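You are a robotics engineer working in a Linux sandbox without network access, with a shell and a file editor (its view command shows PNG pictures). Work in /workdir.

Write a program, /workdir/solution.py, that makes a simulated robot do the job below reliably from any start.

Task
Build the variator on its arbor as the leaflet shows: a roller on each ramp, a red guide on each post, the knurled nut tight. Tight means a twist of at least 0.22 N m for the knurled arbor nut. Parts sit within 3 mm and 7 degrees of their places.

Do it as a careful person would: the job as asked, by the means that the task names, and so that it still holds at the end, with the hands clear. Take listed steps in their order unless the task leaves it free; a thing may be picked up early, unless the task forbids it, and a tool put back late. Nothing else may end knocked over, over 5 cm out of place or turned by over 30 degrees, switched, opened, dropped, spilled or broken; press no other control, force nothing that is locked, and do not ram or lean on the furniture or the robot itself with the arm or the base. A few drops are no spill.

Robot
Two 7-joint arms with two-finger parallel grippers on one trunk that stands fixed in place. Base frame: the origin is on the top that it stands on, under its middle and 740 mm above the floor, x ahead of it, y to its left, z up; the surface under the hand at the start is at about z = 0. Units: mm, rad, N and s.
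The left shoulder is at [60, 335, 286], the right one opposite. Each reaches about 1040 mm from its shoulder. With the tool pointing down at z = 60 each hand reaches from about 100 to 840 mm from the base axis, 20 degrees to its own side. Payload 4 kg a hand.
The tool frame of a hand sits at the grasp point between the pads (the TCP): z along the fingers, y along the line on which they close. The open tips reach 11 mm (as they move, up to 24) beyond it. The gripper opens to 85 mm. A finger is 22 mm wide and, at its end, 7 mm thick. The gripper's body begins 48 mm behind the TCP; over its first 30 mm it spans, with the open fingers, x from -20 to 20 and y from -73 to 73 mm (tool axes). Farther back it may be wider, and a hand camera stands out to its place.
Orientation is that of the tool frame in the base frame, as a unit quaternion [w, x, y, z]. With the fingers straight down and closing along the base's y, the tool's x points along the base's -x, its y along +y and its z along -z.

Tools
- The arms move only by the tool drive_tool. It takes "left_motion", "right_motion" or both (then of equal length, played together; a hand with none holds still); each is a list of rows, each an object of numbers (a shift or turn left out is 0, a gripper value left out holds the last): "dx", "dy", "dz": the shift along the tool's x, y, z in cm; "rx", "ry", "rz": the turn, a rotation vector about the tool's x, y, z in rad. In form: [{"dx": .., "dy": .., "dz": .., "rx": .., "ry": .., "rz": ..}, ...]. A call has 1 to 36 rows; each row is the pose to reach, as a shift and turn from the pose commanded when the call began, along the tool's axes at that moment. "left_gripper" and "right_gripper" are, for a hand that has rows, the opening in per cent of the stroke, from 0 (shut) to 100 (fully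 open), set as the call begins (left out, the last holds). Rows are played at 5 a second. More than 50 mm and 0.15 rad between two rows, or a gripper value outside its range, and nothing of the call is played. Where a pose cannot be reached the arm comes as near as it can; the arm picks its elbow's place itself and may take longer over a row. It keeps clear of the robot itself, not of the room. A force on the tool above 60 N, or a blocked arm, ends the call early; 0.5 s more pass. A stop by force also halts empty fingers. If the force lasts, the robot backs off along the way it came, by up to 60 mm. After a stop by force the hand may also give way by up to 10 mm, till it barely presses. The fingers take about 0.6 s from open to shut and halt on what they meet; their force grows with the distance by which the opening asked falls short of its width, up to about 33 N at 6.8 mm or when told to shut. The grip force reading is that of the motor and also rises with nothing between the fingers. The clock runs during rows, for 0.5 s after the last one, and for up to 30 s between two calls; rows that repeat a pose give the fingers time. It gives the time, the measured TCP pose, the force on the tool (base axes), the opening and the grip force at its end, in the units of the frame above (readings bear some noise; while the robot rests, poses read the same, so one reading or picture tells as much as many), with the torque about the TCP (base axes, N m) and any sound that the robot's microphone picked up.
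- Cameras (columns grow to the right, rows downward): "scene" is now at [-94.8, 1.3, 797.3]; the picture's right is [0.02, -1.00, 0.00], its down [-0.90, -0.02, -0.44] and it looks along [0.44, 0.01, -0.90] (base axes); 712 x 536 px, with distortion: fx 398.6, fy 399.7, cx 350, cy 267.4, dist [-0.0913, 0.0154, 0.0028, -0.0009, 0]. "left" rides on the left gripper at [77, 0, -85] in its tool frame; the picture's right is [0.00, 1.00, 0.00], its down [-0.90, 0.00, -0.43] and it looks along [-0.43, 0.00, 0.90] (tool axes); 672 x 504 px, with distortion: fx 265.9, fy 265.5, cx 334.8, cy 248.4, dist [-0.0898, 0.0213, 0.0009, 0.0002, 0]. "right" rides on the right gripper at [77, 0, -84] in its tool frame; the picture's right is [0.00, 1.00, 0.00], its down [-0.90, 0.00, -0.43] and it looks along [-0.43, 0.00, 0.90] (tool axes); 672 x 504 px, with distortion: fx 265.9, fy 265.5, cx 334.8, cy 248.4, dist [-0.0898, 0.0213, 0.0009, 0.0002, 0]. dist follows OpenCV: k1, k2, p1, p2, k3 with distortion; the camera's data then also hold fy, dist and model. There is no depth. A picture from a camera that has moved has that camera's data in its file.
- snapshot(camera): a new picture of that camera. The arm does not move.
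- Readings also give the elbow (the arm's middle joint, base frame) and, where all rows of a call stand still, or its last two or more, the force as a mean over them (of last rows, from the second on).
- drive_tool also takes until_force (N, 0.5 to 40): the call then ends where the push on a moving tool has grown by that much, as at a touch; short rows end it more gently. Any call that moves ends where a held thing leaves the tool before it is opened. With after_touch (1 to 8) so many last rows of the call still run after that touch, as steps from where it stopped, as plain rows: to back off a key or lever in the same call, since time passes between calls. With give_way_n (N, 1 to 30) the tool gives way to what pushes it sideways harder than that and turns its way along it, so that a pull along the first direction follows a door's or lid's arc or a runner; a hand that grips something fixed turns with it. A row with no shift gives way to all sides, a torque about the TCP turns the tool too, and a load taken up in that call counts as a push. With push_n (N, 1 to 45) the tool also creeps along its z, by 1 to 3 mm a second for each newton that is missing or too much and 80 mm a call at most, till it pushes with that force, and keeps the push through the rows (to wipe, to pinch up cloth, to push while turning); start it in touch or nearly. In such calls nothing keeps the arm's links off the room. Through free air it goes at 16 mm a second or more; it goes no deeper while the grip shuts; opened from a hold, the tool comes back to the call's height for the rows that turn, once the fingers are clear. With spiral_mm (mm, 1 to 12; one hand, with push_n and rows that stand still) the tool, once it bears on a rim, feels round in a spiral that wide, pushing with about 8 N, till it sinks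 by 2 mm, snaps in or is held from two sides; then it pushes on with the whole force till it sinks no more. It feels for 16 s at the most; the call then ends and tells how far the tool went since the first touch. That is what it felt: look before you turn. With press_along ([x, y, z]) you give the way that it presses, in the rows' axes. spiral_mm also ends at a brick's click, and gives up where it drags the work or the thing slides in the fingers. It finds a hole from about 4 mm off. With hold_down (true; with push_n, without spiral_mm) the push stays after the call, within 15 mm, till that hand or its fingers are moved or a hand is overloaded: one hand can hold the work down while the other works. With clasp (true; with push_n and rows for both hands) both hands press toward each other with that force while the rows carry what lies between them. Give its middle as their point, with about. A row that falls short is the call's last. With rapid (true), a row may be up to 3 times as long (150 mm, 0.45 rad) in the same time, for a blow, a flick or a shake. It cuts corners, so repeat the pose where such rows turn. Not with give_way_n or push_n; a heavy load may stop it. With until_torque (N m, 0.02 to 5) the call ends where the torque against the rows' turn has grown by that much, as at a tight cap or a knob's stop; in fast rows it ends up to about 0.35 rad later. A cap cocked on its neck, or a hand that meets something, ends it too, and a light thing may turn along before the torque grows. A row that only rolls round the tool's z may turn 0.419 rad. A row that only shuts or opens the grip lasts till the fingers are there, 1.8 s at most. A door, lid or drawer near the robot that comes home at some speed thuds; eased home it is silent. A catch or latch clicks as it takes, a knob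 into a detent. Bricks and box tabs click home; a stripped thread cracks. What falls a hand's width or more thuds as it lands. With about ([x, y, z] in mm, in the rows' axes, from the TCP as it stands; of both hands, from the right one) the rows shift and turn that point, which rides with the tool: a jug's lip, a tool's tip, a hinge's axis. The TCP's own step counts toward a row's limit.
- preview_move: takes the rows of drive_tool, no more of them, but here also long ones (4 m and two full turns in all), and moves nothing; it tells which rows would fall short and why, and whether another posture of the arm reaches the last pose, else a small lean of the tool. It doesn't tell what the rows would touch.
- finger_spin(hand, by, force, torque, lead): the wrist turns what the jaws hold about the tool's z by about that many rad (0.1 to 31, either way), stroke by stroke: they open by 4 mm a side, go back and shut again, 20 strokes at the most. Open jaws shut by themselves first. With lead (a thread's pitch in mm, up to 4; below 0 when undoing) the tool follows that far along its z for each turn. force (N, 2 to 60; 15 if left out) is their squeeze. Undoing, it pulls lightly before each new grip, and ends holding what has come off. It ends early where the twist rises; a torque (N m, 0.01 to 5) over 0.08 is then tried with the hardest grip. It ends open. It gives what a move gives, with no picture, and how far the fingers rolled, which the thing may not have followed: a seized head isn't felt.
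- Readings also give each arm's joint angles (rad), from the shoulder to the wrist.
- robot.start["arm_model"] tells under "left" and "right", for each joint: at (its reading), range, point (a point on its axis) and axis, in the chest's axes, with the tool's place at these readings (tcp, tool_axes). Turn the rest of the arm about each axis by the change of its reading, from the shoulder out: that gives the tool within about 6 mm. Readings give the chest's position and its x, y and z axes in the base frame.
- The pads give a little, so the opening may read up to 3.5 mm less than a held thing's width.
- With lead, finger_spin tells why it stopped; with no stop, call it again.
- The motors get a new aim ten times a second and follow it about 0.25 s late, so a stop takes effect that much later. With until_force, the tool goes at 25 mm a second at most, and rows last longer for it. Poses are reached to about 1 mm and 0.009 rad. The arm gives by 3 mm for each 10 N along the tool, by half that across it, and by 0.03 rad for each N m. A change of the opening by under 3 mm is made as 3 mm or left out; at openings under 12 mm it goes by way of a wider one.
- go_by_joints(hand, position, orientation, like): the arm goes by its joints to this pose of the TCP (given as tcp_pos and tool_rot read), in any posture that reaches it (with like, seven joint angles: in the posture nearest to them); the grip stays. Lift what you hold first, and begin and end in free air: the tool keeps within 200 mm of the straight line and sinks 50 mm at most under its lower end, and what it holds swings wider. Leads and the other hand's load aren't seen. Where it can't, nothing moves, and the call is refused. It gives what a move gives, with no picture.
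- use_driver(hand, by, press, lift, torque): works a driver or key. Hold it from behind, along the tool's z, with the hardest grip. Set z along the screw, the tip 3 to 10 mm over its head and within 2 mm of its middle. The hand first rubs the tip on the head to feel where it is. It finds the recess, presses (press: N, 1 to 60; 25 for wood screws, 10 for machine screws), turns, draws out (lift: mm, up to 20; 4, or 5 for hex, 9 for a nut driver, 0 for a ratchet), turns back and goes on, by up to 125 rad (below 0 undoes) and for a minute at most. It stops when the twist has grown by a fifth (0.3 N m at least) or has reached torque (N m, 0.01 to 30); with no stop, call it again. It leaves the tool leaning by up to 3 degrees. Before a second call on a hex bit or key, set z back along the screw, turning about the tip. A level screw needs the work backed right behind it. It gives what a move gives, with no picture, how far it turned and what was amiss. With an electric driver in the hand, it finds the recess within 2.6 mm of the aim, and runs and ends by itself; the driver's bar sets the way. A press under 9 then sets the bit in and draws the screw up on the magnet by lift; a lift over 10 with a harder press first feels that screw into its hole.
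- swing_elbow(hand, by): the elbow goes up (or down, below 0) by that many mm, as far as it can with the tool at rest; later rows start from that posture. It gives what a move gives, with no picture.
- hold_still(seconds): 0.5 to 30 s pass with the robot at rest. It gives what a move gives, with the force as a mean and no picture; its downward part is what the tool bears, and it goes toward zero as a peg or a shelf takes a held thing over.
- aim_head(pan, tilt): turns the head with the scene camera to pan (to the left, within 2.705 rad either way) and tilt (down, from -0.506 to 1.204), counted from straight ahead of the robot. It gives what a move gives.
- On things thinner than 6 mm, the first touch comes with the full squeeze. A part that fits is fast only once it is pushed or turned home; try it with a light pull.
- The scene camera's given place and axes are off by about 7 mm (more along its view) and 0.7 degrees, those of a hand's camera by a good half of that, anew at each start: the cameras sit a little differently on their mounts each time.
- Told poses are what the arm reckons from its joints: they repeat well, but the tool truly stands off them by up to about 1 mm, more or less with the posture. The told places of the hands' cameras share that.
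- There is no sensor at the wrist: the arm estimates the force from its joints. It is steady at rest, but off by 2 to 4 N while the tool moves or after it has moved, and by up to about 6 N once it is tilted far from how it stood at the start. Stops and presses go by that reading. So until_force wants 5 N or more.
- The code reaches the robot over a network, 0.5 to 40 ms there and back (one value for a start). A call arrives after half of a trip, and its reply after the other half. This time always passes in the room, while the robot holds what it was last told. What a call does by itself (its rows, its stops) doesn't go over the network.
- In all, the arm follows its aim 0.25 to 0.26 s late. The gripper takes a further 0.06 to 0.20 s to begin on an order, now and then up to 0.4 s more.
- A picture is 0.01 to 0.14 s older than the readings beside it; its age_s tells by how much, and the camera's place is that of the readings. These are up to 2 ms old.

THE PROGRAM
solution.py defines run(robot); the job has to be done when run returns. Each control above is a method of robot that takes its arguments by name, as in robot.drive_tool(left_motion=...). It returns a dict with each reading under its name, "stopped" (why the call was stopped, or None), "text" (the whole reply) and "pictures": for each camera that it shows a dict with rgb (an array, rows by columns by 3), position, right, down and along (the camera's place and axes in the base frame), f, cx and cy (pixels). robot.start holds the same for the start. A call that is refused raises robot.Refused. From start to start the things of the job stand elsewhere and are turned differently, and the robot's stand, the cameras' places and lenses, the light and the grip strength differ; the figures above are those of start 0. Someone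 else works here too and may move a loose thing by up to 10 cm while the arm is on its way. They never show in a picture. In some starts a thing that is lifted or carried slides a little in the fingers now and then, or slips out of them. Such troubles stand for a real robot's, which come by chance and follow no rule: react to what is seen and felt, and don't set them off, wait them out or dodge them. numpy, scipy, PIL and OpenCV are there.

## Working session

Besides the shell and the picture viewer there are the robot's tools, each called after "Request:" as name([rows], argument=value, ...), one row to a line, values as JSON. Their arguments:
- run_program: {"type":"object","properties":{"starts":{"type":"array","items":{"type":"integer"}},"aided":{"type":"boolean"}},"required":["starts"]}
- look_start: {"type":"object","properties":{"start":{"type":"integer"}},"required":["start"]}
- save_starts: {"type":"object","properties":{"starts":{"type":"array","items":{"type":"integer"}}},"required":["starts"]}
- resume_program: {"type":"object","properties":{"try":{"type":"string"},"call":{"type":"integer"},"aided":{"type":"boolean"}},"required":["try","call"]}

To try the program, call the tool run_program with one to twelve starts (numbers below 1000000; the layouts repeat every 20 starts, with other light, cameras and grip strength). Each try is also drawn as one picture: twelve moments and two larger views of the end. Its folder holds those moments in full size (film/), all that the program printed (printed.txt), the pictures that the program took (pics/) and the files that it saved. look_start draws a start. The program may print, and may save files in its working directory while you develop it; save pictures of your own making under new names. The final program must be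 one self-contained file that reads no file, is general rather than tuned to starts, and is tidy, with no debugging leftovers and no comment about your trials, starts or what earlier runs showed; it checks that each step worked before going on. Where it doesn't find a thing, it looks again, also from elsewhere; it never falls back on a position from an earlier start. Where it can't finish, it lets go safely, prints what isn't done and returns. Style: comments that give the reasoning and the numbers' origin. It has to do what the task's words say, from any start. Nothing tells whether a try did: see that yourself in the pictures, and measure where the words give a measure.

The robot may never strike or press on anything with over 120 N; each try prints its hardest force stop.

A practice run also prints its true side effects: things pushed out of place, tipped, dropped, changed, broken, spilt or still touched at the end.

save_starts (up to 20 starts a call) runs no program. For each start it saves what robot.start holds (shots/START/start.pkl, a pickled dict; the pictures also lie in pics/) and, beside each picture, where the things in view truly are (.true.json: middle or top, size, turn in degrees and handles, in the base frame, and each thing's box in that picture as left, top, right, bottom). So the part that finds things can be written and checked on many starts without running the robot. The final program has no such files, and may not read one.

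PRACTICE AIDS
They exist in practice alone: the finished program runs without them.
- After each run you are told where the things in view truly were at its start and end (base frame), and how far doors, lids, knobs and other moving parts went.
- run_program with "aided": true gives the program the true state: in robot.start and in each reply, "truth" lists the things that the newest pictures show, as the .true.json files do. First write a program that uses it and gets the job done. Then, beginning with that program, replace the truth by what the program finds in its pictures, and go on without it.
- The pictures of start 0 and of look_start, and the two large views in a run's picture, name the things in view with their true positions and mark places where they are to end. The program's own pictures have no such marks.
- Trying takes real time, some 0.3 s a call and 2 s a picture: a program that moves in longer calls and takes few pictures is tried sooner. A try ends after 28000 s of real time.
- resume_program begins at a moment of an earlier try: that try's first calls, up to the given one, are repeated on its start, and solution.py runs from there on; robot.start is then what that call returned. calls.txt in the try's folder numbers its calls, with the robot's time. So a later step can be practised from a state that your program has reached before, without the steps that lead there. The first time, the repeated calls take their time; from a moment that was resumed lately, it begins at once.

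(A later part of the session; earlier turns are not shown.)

```bash
mkdir -p /workdir/dev && cd /workdir && cat > dev/base.py <<'EOF'
import numpy as np, cv2, json, pickle
from scipy.spatial.transform import Rotation as Rot
DOWN = np.array([[-1.,0,0],[0,1,0],[0,0,-1]])
def Rz(a): return Rot.from_rotvec([0,0,a]).as_matrix()
def Ry(a): return Rot.from_rotvec([0,a,0]).as_matrix()
def Rx(a): return Rot.from_rotvec([a,0,0]).as_matrix()
def q2R(q): return Rot.from_quat([q[1],q[2],q[3],q[0]]).as_matrix()
class Bot:
    def __init__(s, robot):
        s.r=robot; s.last=robot.start; s.n=0
    def pose(s,h): return np.array(s.last[h+'_tcp_pos'],float), q2R(s.last[h+'_tool_rot'])
    def move(s,h,p,R=None,grip=None,step=45,**kw):
        p0,R0=s.pose(h); p=np.array(p,float)
        if R is None: R=R0
        d=R0.T@(p-p0); rv=Rot.from_matrix(R0.T@R).as_rotvec()
        n=int(max(1,np.ceil(np.linalg.norm(d)/step),np.ceil(np.linalg.norm(rv)/0.14)))
        rows=[dict(zip(('dx','dy','dz','rx','ry','rz'),[float(v) for v in np.r_[d/10,rv]*(i+1)/n])) for i in range(n)]
        a={h+'_motion':rows}
        if grip is not None: a[h+'_gripper']=grip
        s.last=s.r.drive_tool(**a,**kw)
        if s.last['stopped']: print('STOP',s.last['stopped'])
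        return s.last
    def snap(s,c,name):
        r=s.r.snapshot(camera=c)
        pic=r['pictures'][c]
        pickle.dump({'pic':pic,'truth':r.get('truth'),'last':{k:v for k,v in s.last.items() if k!='pictures'}},open(name+'.pkl','wb'))
        return r
EOF
cat dev/base.py > solution.py; cat >> solution.py <<'EOF'
def run(robot):
    b=Bot(robot)
    print(robot.start.get('truth'))
    R=Ry(-0.6)@DOWN
    r=b.move('right',[400,-300,300],DOWN)
    print(r.keys(), r['pictures'].keys()); print(r['text'])
    i=0
    for (x,z) in ((520,300),(480,220),(440,150)):
        for y in (220,120,20,-80):
            b.move('left',[x,y,z],R,grip=100)
            r=b.snap('left',f'leaf{i}'); i+=1
    print(r.keys()); print(r['text'])
EOF
```

```text
(no output)
```

Request:
run_program(starts=[0], aided=true)

```text
start 0: the program ran to its end; ended at 21 s after 25 calls; force stops 0; side effects: none; picture: runs/002_start0/film.png
truly, at the start (base frame, mm): brass spacer middle [265.0, 230.0, 23.0], turned -90.0 degrees; drive boss middle [188.0, 66.0, 17.0], turned 124.0 degrees; variator pulley middle [395.0, 280.0, 33.0], turned -90.0 degrees; roller weight middle [255.0, -40.0, 21.0], turned -90.0 degrees; roller weight middle [255.0, -95.0, 21.0], turned -90.0 degrees; roller weight middle [255.0, -150.0, 21.0], turned -90.0 degrees; roller weight middle [310.0, -40.0, 21.0], turned -90.0 degrees; roller weight middle [310.0, -95.0, 21.0], turned -90.0 degrees; roller weight middle [310.0, -150.0, 21.0], turned -90.0 degrees; ramp plate middle [415.0, -80.0, 26.0], turned -90.0 degrees; slide guide middle [213.0, -167.0, 21.0], turned 121.0 degrees; slide guide middle [363.0, -280.0, 6.0], turned -138.0 degrees; slide guide middle [433.0, -236.0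, 21.0], turned -19.0 degrees; arbor washer middle [435.0, -185.0, 22.0], turned -90.0 degrees; knurled arbor nut middle [156.0, 203.0, 8.0], turned 162.0 degrees; variator leaflet middle [609.0, 69.0, 133.0], turned -88.0 degrees
truly, at the end (base frame, mm): brass spacer middle [265.0, 230.0, 23.0], turned -90.0 degrees; drive boss middle [188.0, 66.0, 17.0], turned 124.0 degrees; variator pulley middle [395.0, 280.0, 33.0], turned -90.0 degrees; roller weight middle [255.0, -40.0, 21.0], turned -90.0 degrees; roller weight middle [255.0, -95.0, 21.0], turned -90.0 degrees; roller weight middle [255.0, -150.0, 21.0], turned -90.0 degrees; roller weight middle [310.0, -40.0, 21.0], turned -90.0 degrees; roller weight middle [310.0, -95.0, 21.0], turned -90.0 degrees; roller weight middle [310.0, -150.0, 21.0], turned -90.0 degrees; ramp plate middle [415.0, -80.0, 26.0], turned -90.0 degrees; slide guide middle [213.0, -167.0, 21.0], turned 121.0 degrees; slide guide middle [363.0, -280.0, 6.0], turned -138.0 degrees; slide guide middle [433.0, -236.0, 21.0], turned -19.0 degrees; arbor washer middle [435.0, -185.0, 22.0], turned -90.0 degrees; knurled arbor nut middle [156.0, 203.0, 8.0], turned 162.0 degrees; variator arbor middle [360.0, 90.0, 63.0], turned -90.0 degrees
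], 'size': [18.0, 18.0, 14.0], 'yaw': -90.0, 'tilt': 90, 'foot_top_z': [12.0, 30.0]}, {'name': 'roller weight', 'centre': [310.0, -150.0, 21.0], 'size': [18.0, 18.0, 14.0], 'yaw': -90.0, 'tilt': 90, 'foot_top_z': [12.0, 30.0]}, {'name': 'ramp plate', 'centre': [415.0, -80.0, 26.0], 'size': [91.0, 90.0, 12.0], 'yaw': -90.0, 'tilt': 0, 'foot_top_z': [20.0, 32.0]}, {'name': 'slide guide', 'centre': [213.0, -167.0, 21.0], 'size': [12.0, 18.0, 17.0], 'yaw': 121.0, 'tilt': 0, 'foot_top_z': [12.0, 29.0]}, {'name': 'slide guide', 'centre': [363.0, -280.0, 6.0], 'size': [12.0, 18.0, 17.0], 'yaw': -138.0, 'tilt': 90, 'foot_top_z': [0.0, 12.0]}, {'name': 'slide guide', 'centre': [433.0, -236.0, 21.0], 'size': [12.0, 18.0, 17.0], 'yaw': -19.0, 'tilt': 0, 'foot_top_z': [12.0, 29.0]}, {'name': 'arbor washer', 'centre': [435.0, -185.0, 22.0], 'size': [30.0, 30.0, 3.0], 'yaw': -90.0, 'tilt': 0, 'foot_top_z': [20.0, 23.0]}, {'name': 'knurled arbor nut', 'centre': [156.0, 203.0, 8.0], 'size': [34.0, 34.0, 15.0], 'yaw': 162.0, 'tilt': 0, 'foot_top_z': [0.0, 15.0]}, {'name': 'variator leaflet', 'centre': [609.0, 69.0, 133.0], 'size': [420.0, 193.0, 265.0], 'yaw': -88.0, 'tilt': 0, 'foot_top_z': [0.0, 265.0]}]
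dict_keys(['stopped', 'text', 'time_s', 'left_tcp_pos', 'left_tool_rot', 'left_force', 'left_moment', 'left_width', 'left_grasp_force', 'left_joint angles', 'left_elbow', 'right_tcp_pos', 'right_tool_rot', 'right_force', 'right_moment', 'right_width', 'right_grasp_force', 'right_joint angles', 'right_elbow', "right joints allow a turn about the tool's z of", 'chest position', 'chest axes', 'head pan, tilt', 'truth', 'pictures']) dict_keys([])
time_s: 1.2
left_tcp_pos: [442.9, 124.1, 314.6]
left_tool_rot: [-0.001, 0.0, 1.0, 0.0]
left_force: [0.0, 0.1, -0.2]
left_moment: [-0.06, -0.03, 0.0]
left_width: 85.2
left_grasp_force: 0.1
left_joint angles: [0.047, 0.377, -0.651, 1.449, 0.229, 1.393, 2.436]
left_elbow: [211.0, 330.0, 678.0]
right_tcp_pos: [399.7, -300.1, 300.1]
right_tool_rot: [0.003, 0.0, 1.0, 0.0]
right_force: [-0.1, 0.5, 1.3]
right_moment: [-0.23, 0.31, 0.11]
right_width: 85.2
right_grasp_force: 0.1
right_joint angles: [-0.895, 0.269, -1.216, 1.758, 0.265, 1.293, 2.759]
right_elbow: [119.1, -418.9, 693.2]
right joints allow a turn about the tool's z of: [6.109, -1.222]
chest position: [-0.0, 0.0, 285.9]
chest axes: [[1.0, 0.0, 0.0], [0.0, 1.0, 0.0], [0.0, 0.0, 1.0]]
head pan, tilt: [0.021, 1.121]
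dict_keys(['stopped', 'text', 'taken', 'truth', 'pictures'])
taken
```

```bash
cd /workdir; ls -R runs/002_start0 | head -70; cat runs/002_start0/calls.txt | head; python3 -c "
import pickle,cv2,numpy as np
ims=[pickle.load(open(f'runs/002_start0/leaf{i}.pkl','rb'))['pic']['rgb'][::-1,::-1,::-1] for i in range(12)]
cv2.imwrite('pics/a.png',np.vstack([np.hstack([ims[1],ims[2]]),np.hstack([ims[5],ims[6]]),np.hstack([ims[9],ims[10]])]))
"
```

```text
runs/002_start0:
calls.txt
film
film.png
leaf0.pkl
leaf1.pkl
leaf10.pkl
leaf11.pkl
leaf2.pkl
leaf3.pkl
leaf4.pkl
leaf5.pkl
leaf6.pkl
leaf7.pkl
leaf8.pkl
leaf9.pkl
pics
printed.txt
solution.py

runs/002_start0/film:
00_0s.png
01_0s.png
02_6s.png
03_6s.png
04_6s.png
05_12s.png
06_12s.png
07_17s.png
08_17s.png
09_17s.png
10_21s.png
11_21s.png

runs/002_start0/pics:
000_left.json
000_left.png
000_right.json
000_right.png
000_scene.json
000_scene.png
003_left.json
003_left.png
005_left.json
005_left.png
008_left.json
008_left.png
010_left.json
010_left.png
012_left.json
012_left.png
015_left.json
015_left.png
017_left.json
017_left.png
019_left.json
019_left.png
022_left.json
022_left.png
024_left.json
024_left.png
026_left.json
026_left.png
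028_left.json
028_left.png
1 1.2 s drive_tool
2 2.7 s drive_tool
3 2.7 s snapshot
4 4.7 s drive_tool
5 4.7 s snapshot
6 5.8 s drive_tool
7 5.8 s snapshot
8 7.0 s drive_tool
9 7.0 s snapshot
10 9.7 s drive_tool
```

View /workdir/pics/a.png

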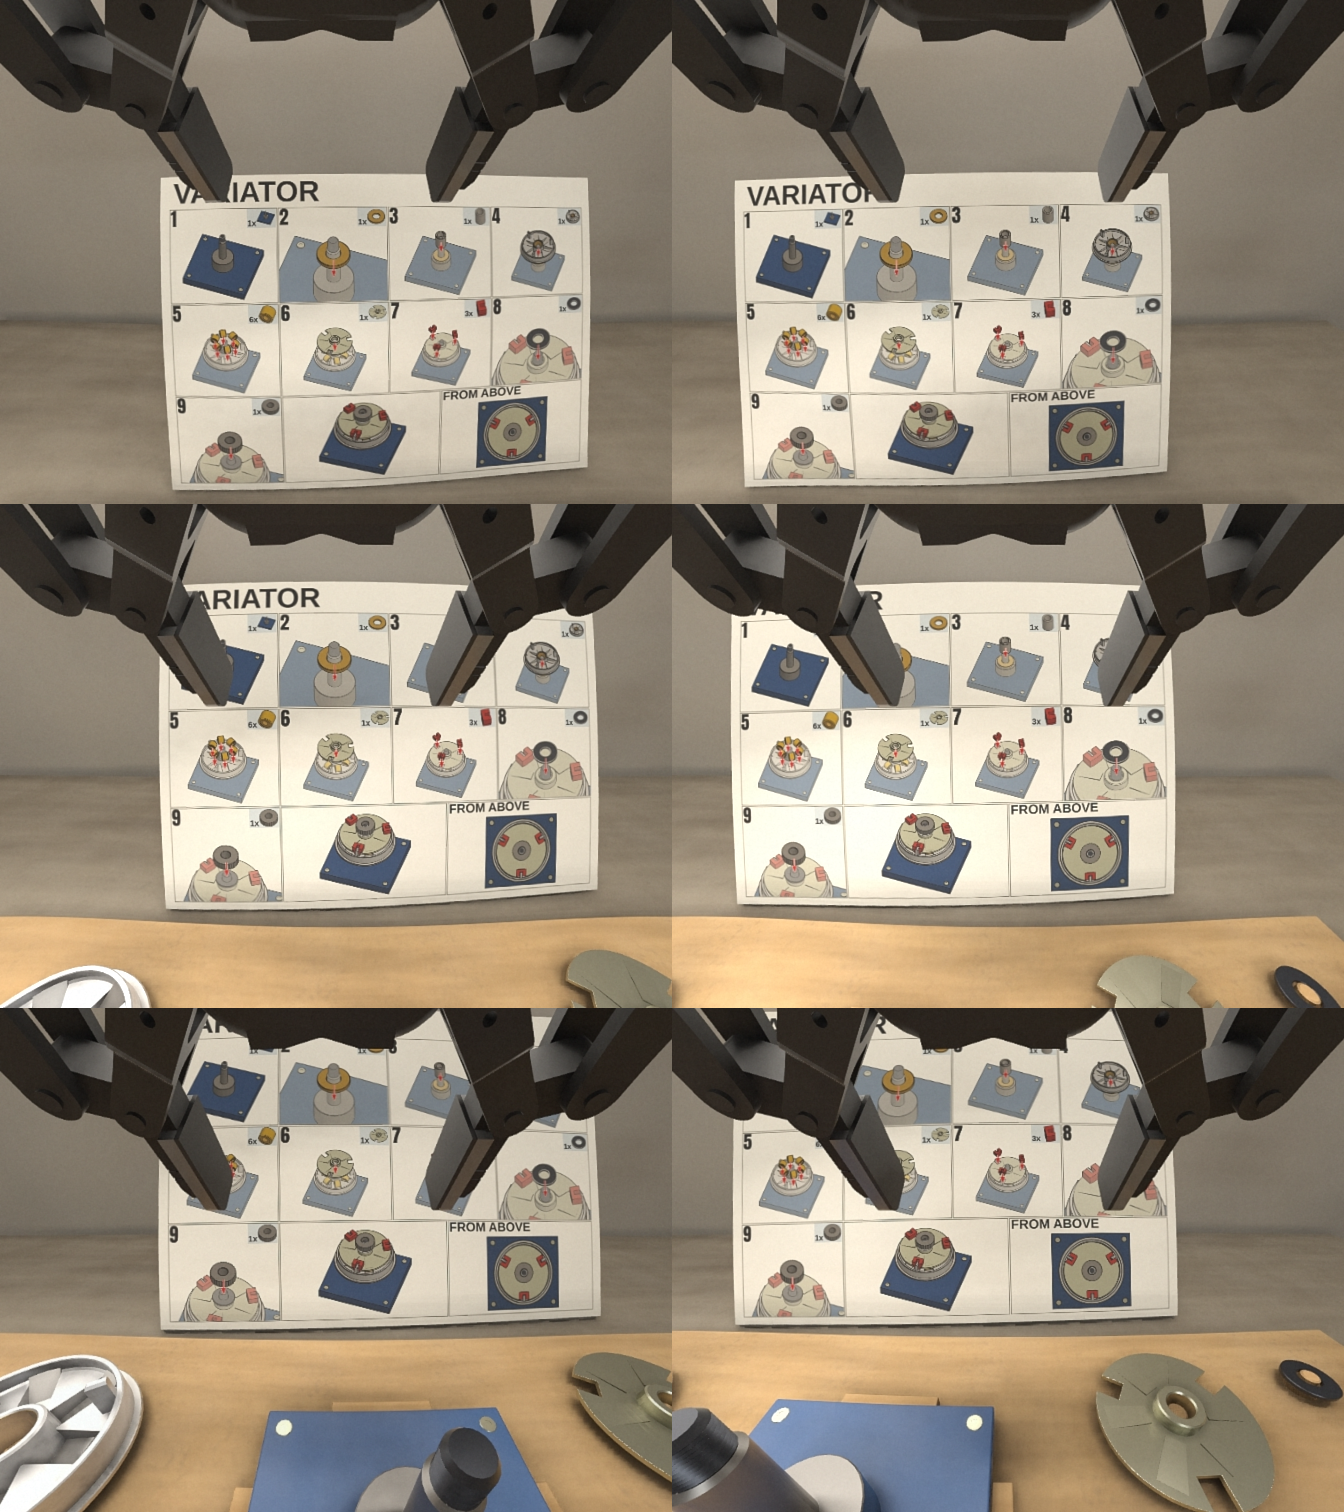

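```bash
cd /workdir; cat > dev/cam.py <<'EOF'
import numpy as np, cv2, pickle, json
def load(f): return pickle.load(open(f,'rb'))
def loadpic(png):
    p=json.load(open(png[:-4]+'.json'))
    for k in ('position','right','down','along','dist'): p[k]=np.array(p[k],float)
    p['rgb']=cv2.imread(png)[:,:,::-1].copy()
    return p
def K(p): return np.array([[p['f'],0,p['cx']],[0,p['fy'],p['cy']],[0,0,1]])
def proj(p,X):
    X=np.asarray(X,float); A=np.array([p['right'],p['down'],p['along']])
    c=(X-p['position'])@A.T
    x,y=c[...,0]/c[...,2],c[...,1]/c[...,2]
    k1,k2,p1,p2,k3=p['dist']; r2=x*x+y*y; d=1+k1*r2+k2*r2*r2+k3*r2**3
    return np.stack([p['f']*(x*d+2*p1*x*y+p2*(r2+2*x*x))+p['cx'],p['fy']*(y*d+p1*(r2+2*y*y)+2*p2*x*y)+p['cy']],-1)
def ray(p,uv):
    uv=np.asarray(uv,float).reshape(-1,1,2)
    n=cv2.undistortPointsIter(uv,K(p),np.array(p['dist'],float),None,None,(3,50,1e-9))[:,0]
    A=np.array([p['right'],p['down'],p['along']])
    d=np.c_[n,np.ones(len(n))]@A
    return d/np.linalg.norm(d,axis=1)[:,None]
def onz(p,uv,z):
    d=ray(p,uv); return p['position']+d*((z-p['position'][2])/d[:,2])[:,None]
def tri(pairs):
    A=np.zeros((3,3));b=np.zeros(3)
    for p,uv in pairs:
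        d=ray(p,uv)[0];M=np.eye(3)-np.outer(d,d);A+=M;b+=M@p['position']
    return np.linalg.solve(A,b)
def ortho(p,c,z,half,res=0.2):
    """top view: image up = +x, image right = -y"""
    n=int(2*half/res); g=(np.arange(n)-(n-1)/2)*res
    X=np.stack(np.broadcast_arrays(c[0]-g[:,None],c[1]-g[None,:],z+0*g[:,None]),-1)
    uv=proj(p,X).astype(np.float32)
    return cv2.remap(np.ascontiguousarray(p['rgb']),uv[...,0],uv[...,1],cv2.INTER_CUBIC)
def save(name,rgb): cv2.imwrite('/workdir/pics/'+name,np.ascontiguousarray(rgb[:,:,::-1]))
def tile(ims,nc):
    h=max(i.shape[0] for i in ims);w=max(i.shape[1] for i in ims)
    nr=(len(ims)+nc-1)//nc
    W=np.zeros((nr*h,nc*w,3),np.uint8)
    for k,i in enumerate(ims): W[k//nc*h:k//nc*h+i.shape[0],k%nc*w:k%nc*w+i.shape[1]]=i
    return W
EOF
python3 -c "
import sys; sys.path.insert(0,'dev')
from cam import *
P=[load(f'runs/002_start0/leaf{i}.pkl')['pic'] for i in range(12)]
f=lambda x,y:(671-x,503-y)
print(tri([(P[1],f(161,178)),(P[2],f(735-672,180))]))
print(tri([(P[1],f(588,177)),(P[2],f(1168-672,173))]))
print(tri([(P[1],f(172,490)),(P[2],f(745-672,487))]))
print(tri([(P[1],f(588,466)),(P[2],f(1168-672,472))]))
for p in P: print(p['position'])
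"
```

```text
[648.58329471 282.86769793 268.6738982 ]
[ 663.88566911 -136.576481    269.56157658]
[497.92355361 278.61275353   6.66436616]
[ 512.97794699 -142.65947775   11.57554184]
[408.8 219.5 326.3]
[407.6 119.6 325.7]
[408.8  18.2 325.4]
[407.9 -81.2 325.7]
[371.7 219.9 245.6]
[368.1 120.  245.7]
[368.   18.3 246. ]
[368.2 -81.2 246.7]
[327.7 220.  175.2]
[329.8 119.6 176.4]
[327.5  18.6 175.7]
[328.9 -81.4 175.4]
```

```bash
cd /workdir; cat dev/base.py > solution.py; cat >> solution.py <<'EOF'
CAM=np.array([77,0,-85.])
def view(b,h,name,target,yaw,ang,dist,safe=170):
    # camera at angle ang from the vertical, on the -x side (turned by yaw); tool leans if ang>30
    lean=max(0,ang-np.radians(25))
    R=Rz(yaw)@Ry(-lean)@DOWN
    c=np.array(target)+Rz(yaw)@np.array([-np.sin(ang),0,np.cos(ang)])*dist
    p=c-R@CAM
    p0,R0=b.pose(h)
    b.move(h,[p0[0],p0[1],max(safe,p0[2])])
    b.move(h,[p[0],p[1],max(safe,p[2])],R)
    b.move(h,p,R)
    b.snap(h,name)
def run(robot):
    b=Bot(robot)
    b.move('right',[400,-350,300],DOWN)
    R=Ry(-0.7)@DOWN
    n=np.array([-.866,0,.5])
    i=0
    for t in (0.72,0.44,0.17):
        for y in (225,120,15,-90):
            P=np.array([505+151*t+(70-y)*0.036,y,5+264*t])
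            c=P+n*155+np.array([.5,0,.866])*10
            b.move('left',c-R@CAM,R,grip=100)
            b.snap('left',f'leaf{i}'); i+=1
    b.move('left',[400,200,250],DOWN)
    d=np.radians
    for k,(yaw,ang) in enumerate([(0,0),(0,25),(0,50),(-1.5,25),(-1.5,50),(1.2,25),(-3,25)]):
        view(b,'left',f'pulley{k}',[395,280,40],yaw,d(ang),150)
    for k,(yaw,ang) in enumerate([(0,0),(0,30),(0,55),(-1.5,55)]):
        view(b,'left',f'arbor{k}',[360,90,90],yaw,d(ang),170)
    for nm,t in (('spacer',[265,230,23]),('nut',[156,203,8]),('boss',[188,66,25])):
        for k,(yaw,ang) in enumerate([(-1.5,0),(-1.5,25),(-1.5,50)]):
            view(b,'left',f'{nm}{k}',t,yaw,d(ang),145)
    b.move('left',[400,300,250],DOWN)
    for nm,t in (('plate',[415,-80,26]),('washer',[435,-185,22]),('roller',[310,-95,21]),('guideA',[433,-236,21]),('guideB',[363,-280,10])):
        for k,(yaw,ang) in enumerate([(0,0),(0,25),(0,50),(1.5,25),(1.5,50),(-1.2,25)]):
            view(b,'right',f'{nm}{k}',t,yaw,d(ang),140)
EOF
```

```text
(no output)
```

Request:
run_program(starts=[0])

```text
start 0: the program ran to its end; ended at 250 s after 227 calls; force stops 0; side effects: none; picture: runs/003_start0/film.png
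truly, at the start (base frame, mm): brass spacer middle [265.0, 230.0, 23.0], turned -90.0 degrees; drive boss middle [188.0, 66.0, 17.0], turned 124.0 degrees; variator pulley middle [395.0, 280.0, 33.0], turned -90.0 degrees; roller weight middle [255.0, -40.0, 21.0], turned -90.0 degrees; roller weight middle [255.0, -95.0, 21.0], turned -90.0 degrees; roller weight middle [255.0, -150.0, 21.0], turned -90.0 degrees; roller weight middle [310.0, -40.0, 21.0], turned -90.0 degrees; roller weight middle [310.0, -95.0, 21.0], turned -90.0 degrees; roller weight middle [310.0, -150.0, 21.0], turned -90.0 degrees; ramp plate middle [415.0, -80.0, 26.0], turned -90.0 degrees; slide guide middle [213.0, -167.0, 21.0], turned 121.0 degrees; slide guide middle [363.0, -280.0, 6.0], turned -138.0 degrees; slide guide middle [433.0, -236.0, 21.0], turned -19.0 degrees; arbor washer middle [435.0, -185.0, 22.0], turned -90.0 degrees; knurled arbor nut middle [156.0, 203.0, 8.0], turned 162.0 degrees; variator leaflet middle [609.0, 69.0, 133.0], turned -88.0 degrees
truly, at the end (base frame, mm): brass spacer middle [265.0, 230.0, 23.0], turned -90.0 degrees; drive boss middle [188.0, 66.0, 17.0], turned 124.0 degrees; variator pulley middle [395.0, 280.0, 33.0], turned -90.0 degrees; roller weight middle [255.0, -40.0, 21.0], turned -90.0 degrees; roller weight middle [255.0, -95.0, 21.0], turned -90.0 degrees; roller weight middle [255.0, -150.0, 21.0], turned -90.0 degrees; roller weight middle [310.0, -40.0, 21.0], turned -90.0 degrees; roller weight middle [310.0, -95.0, 21.0], turned -90.0 degrees; roller weight middle [310.0, -150.0, 21.0], turned -90.0 degrees; ramp plate middle [415.0, -80.0, 26.0], turned -90.0 degrees; slide guide middle [213.0, -167.0, 21.0], turned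 121.0 degrees; slide guide middle [363.0, -280.0, 6.0], turned -138.0 degrees; slide guide middle [433.0, -236.0, 21.0], turned -19.0 degrees; arbor washer middle [435.0, -185.0, 22.0], turned -90.0 degrees; knurled arbor nut middle [156.0, 203.0, 8.0], turned 162.0 degrees; variator arbor middle [360.0, 90.0, 63.0], turned -90.0 degrees
```

```bash
cd /workdir; python3 -c "
import sys; sys.path.insert(0,'dev')
from cam import *
ims=[]
for i in range(12):
    im=load(f'runs/003_start0/leaf{i}.pkl')['pic']['rgb'][::-1,::-1]
    ims.append(cv2.resize(im[170:410,215:455],None,fx=2,fy=2,interpolation=cv2.INTER_CUBIC))
save('a.png',tile(ims[1:],3))
"
```

```text
(no output)
```

View /workdir/pics/a.png

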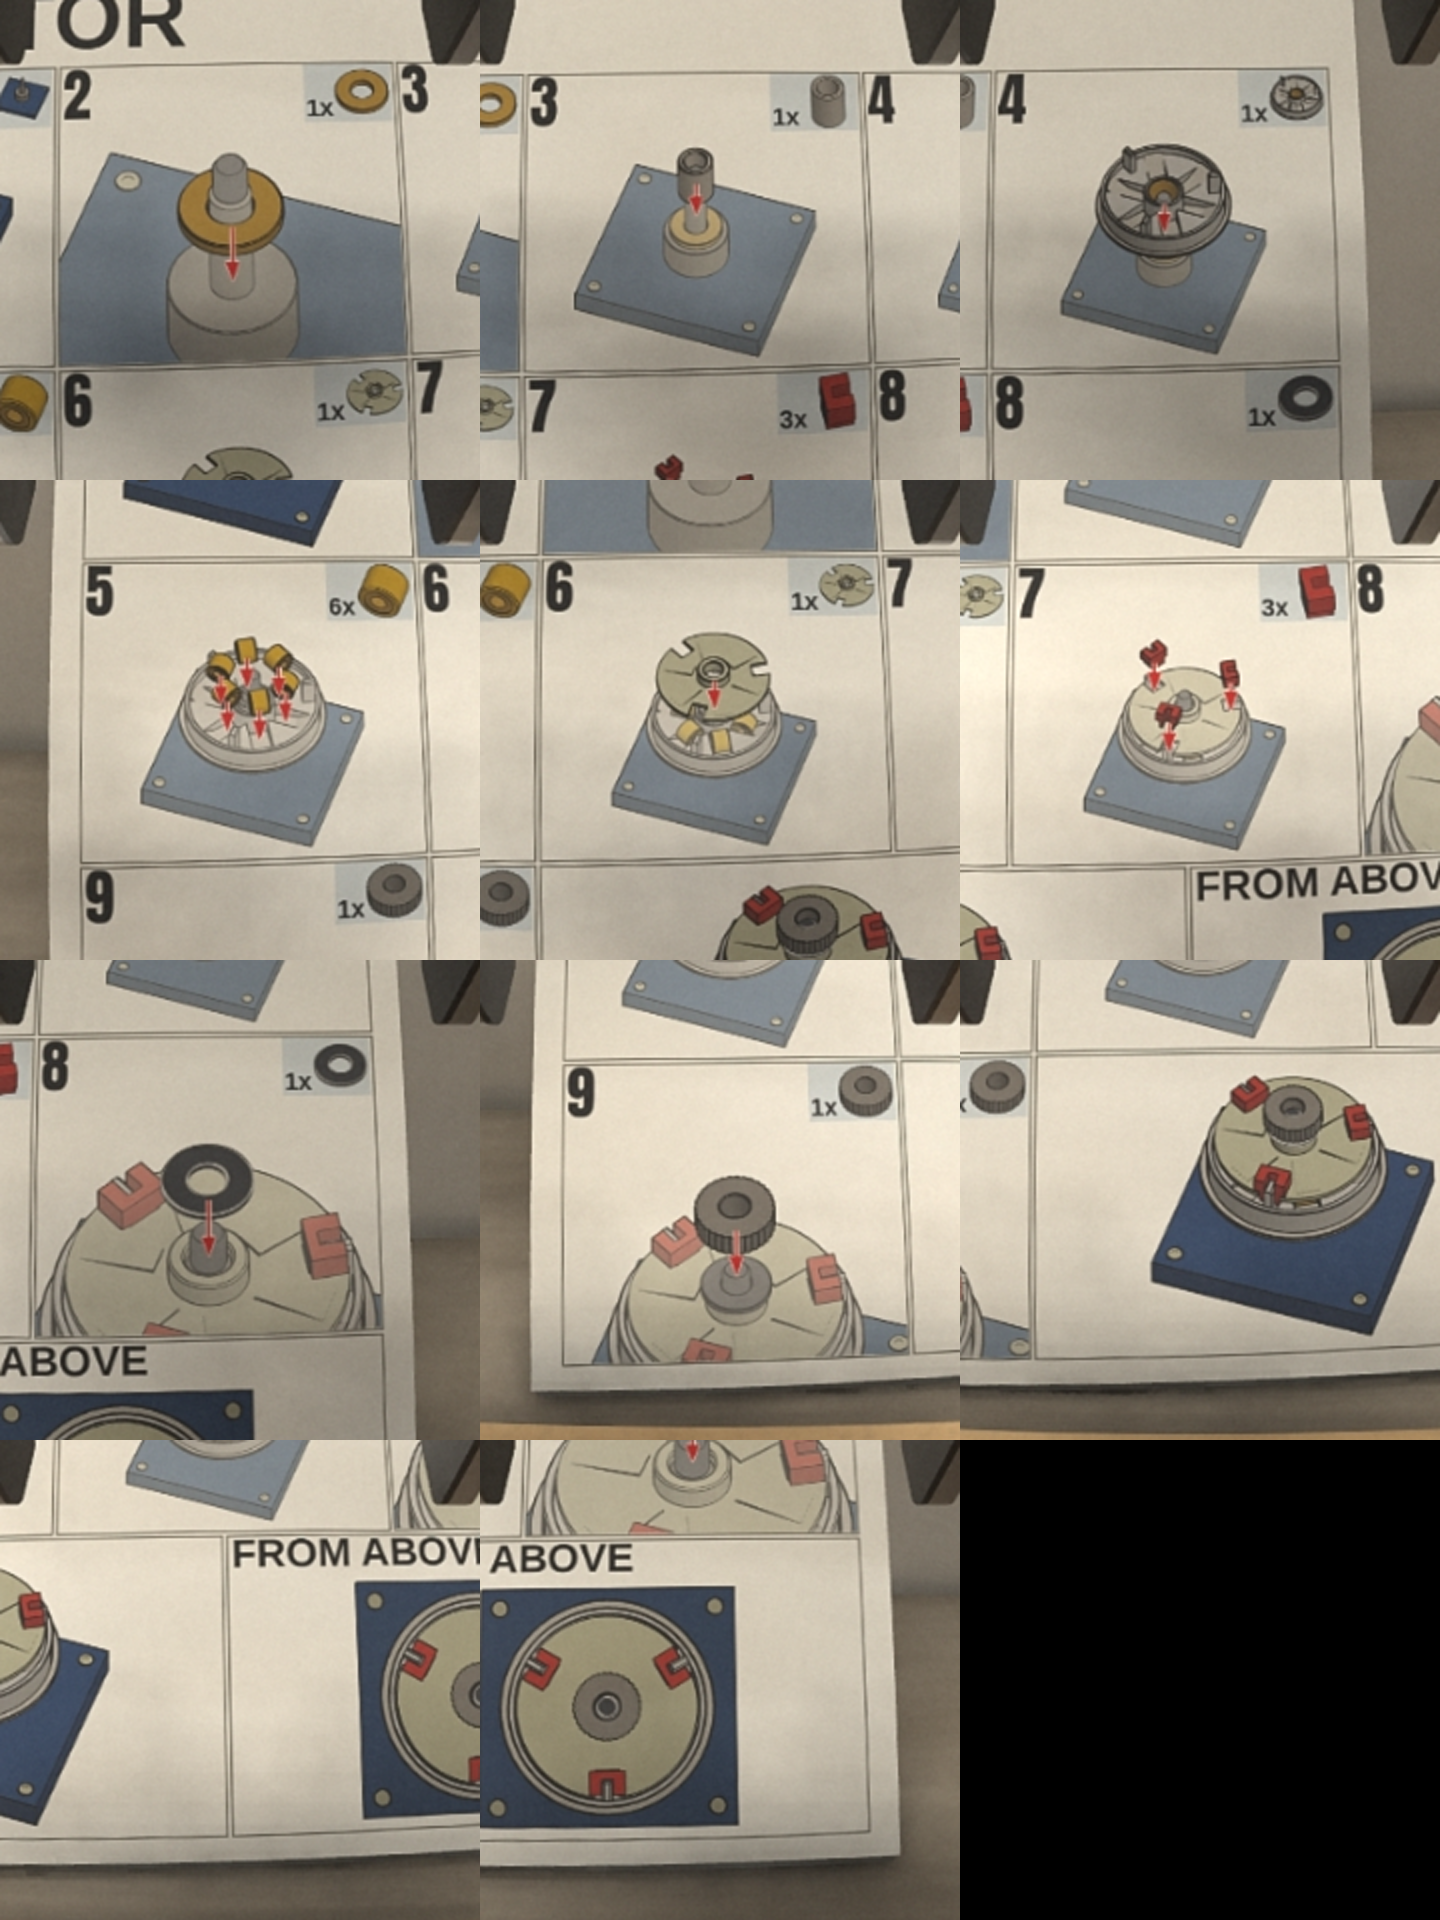

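```bash
cd /workdir; cat >> dev/cam.py <<'EOF'
def aim(p,X,half,n=480):
    """virtual pinhole view centred on X, world z up; half = half width in mm at X"""
    X=np.asarray(X,float); d=X-p['position']; L=np.linalg.norm(d); d/=L
    r=p['right']-d*(p['right']@d); r/=np.linalg.norm(r); r=-r
    dn=np.cross(d,r)
    g=(np.arange(n)-(n-1)/2)*2*half/n
    P=X+g[None,:,None]*r+g[:,None,None]*dn
    uv=proj(p,P).astype(np.float32)
    im=cv2.remap(np.ascontiguousarray(p['rgb']),uv[...,0],uv[...,1],cv2.INTER_CUBIC)
    q=dict(position=p['position'],right=r,down=dn,along=d,f=L*n/2/half,fy=L*n/2/half,cx=(n-1)/2,cy=(n-1)/2,dist=np.zeros(5),rgb=im)
    return q
EOF
python3 -c "
import sys; sys.path.insert(0,'dev')
from cam import *
ims=[aim(load(f'runs/003_start0/pulley{i}.pkl')['pic'],[395,280,35],65,640)['rgb'] for i in (0,1,2,4)]
save('a.png',tile(ims,2))
ims=[aim(load(f'runs/003_start0/guide{n}{i}.pkl')['pic'],c,20,300)['rgb'] for n,c in (('A',[433,-236,21]),('B',[363,-280,6])) for i in range(6)]
save('b.png',tile(ims,4))
"
```

```text
(no output)
```

View /workdir/pics/a.png

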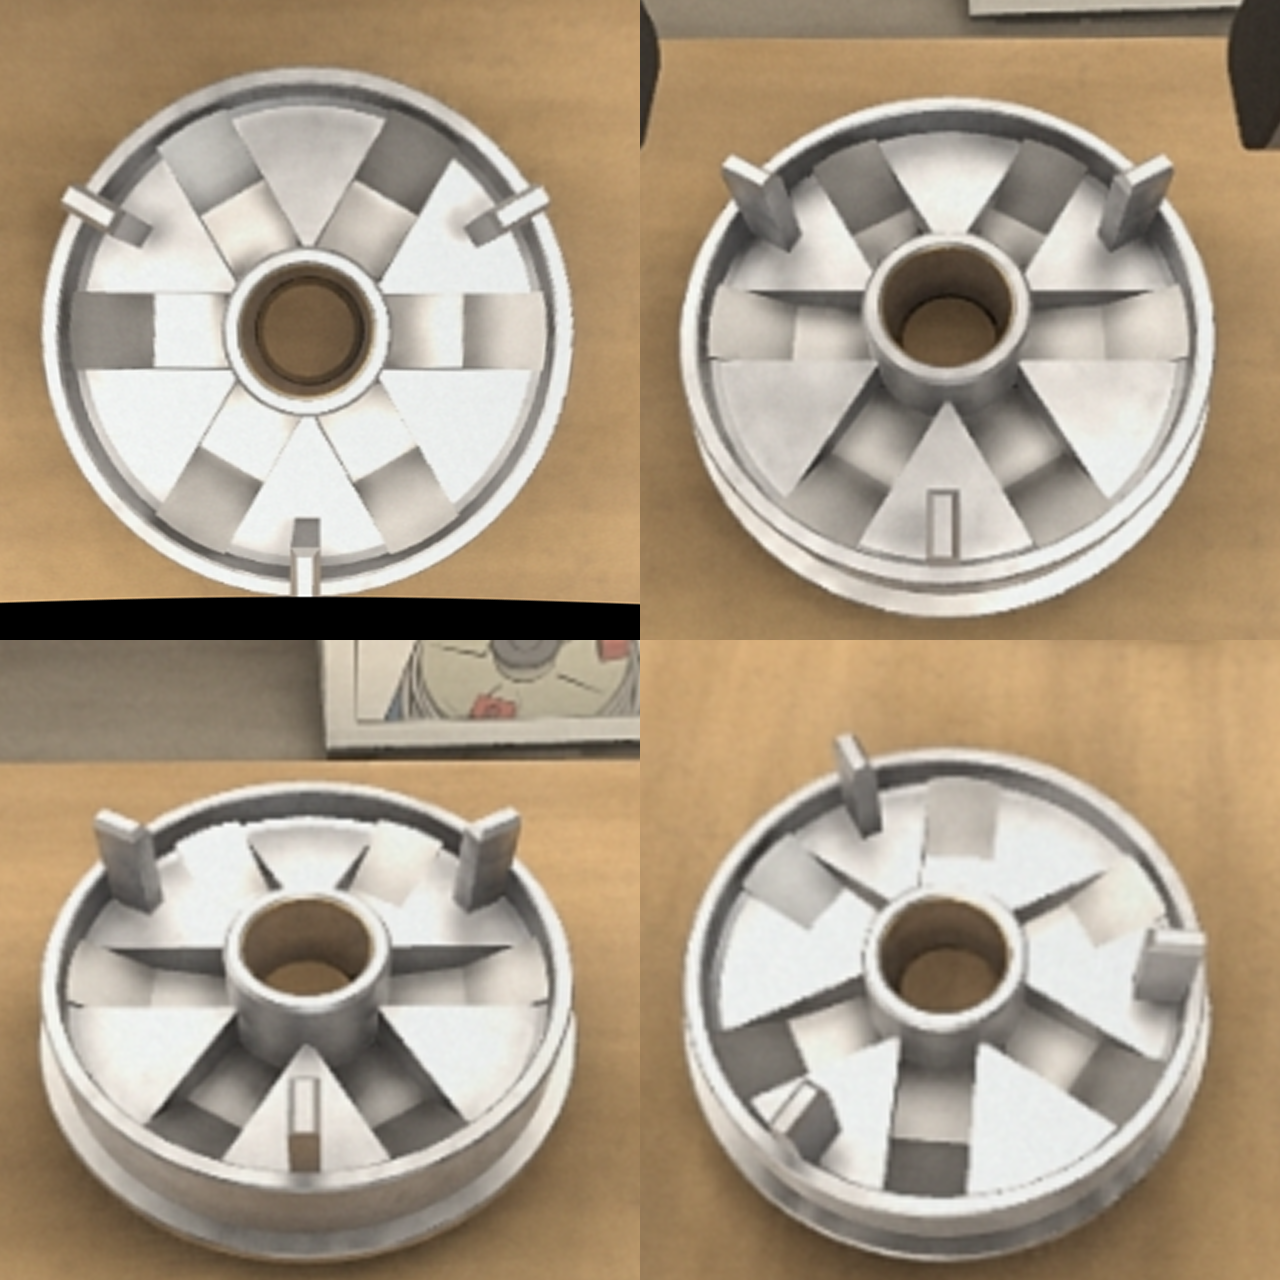

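View /workdir/pics/b.png

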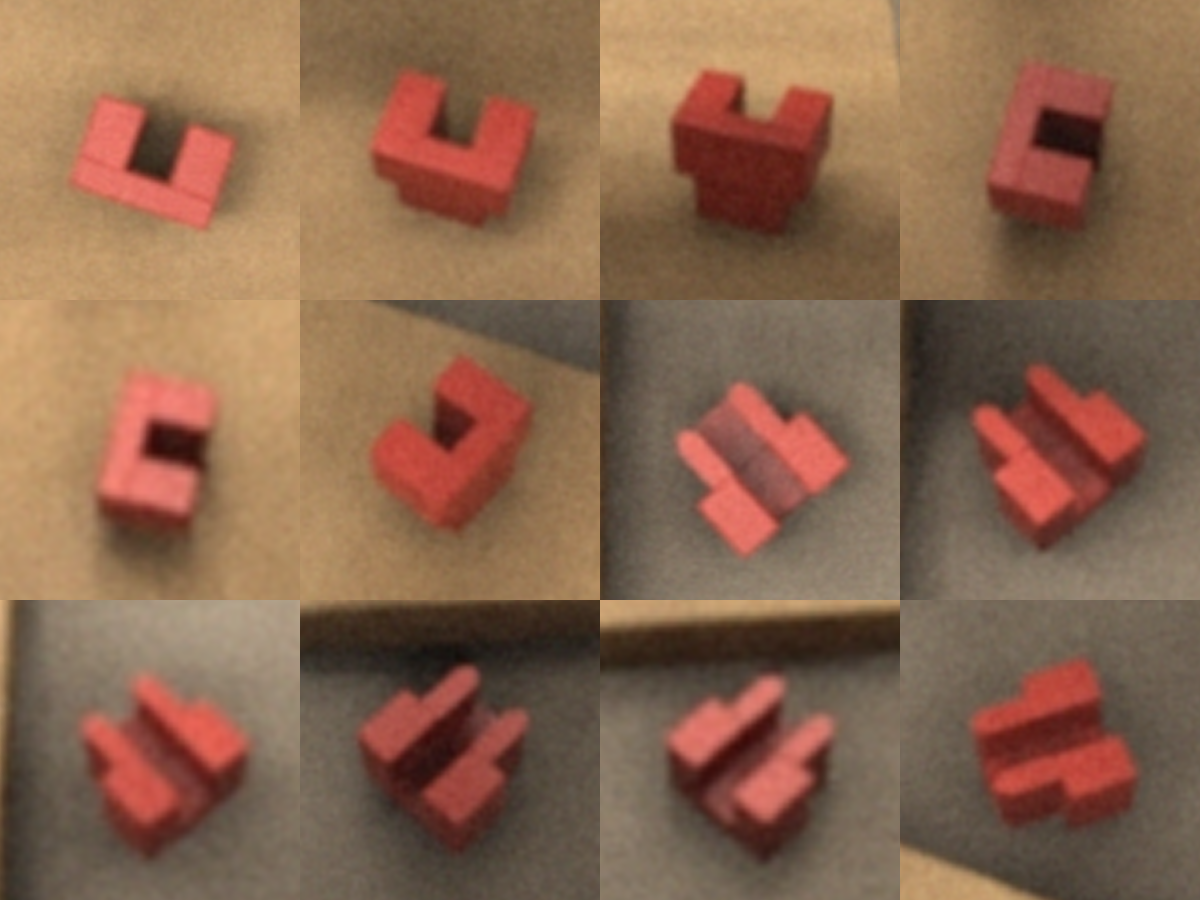

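```bash
cd /workdir; python3 -c "
import sys; sys.path.insert(0,'dev')
from cam import *
L=lambda n:load(f'runs/003_start0/{n}.pkl')['pic']
ims=[aim(L(f'plate{i}'),[415,-80,26],55,440)['rgb'] for i in (0,1,2)]+[aim(L(f'arbor{i}'),[360,90,70],70,440)['rgb'] for i in (0,2,3)]
save('a.png',tile(ims,3))
ims=[aim(L(f'{n}{i}'),c,26,280)['rgb'] for i in range(3) for n,c in (('spacer',[265,230,23]),('nut',[156,203,8]),('boss',[188,66,17]),('washer',[435,-185,22]),('roller',[310,-95,21]))]
ims+=[aim(L(f'{n}{i}'),c,26,280)['rgb'] for n,c in (('washer',[435,-185,22]),('roller',[310,-95,21])) for i in (3,4)]
save('b.png',tile(ims,5))
"
```

```text
(no output)
```

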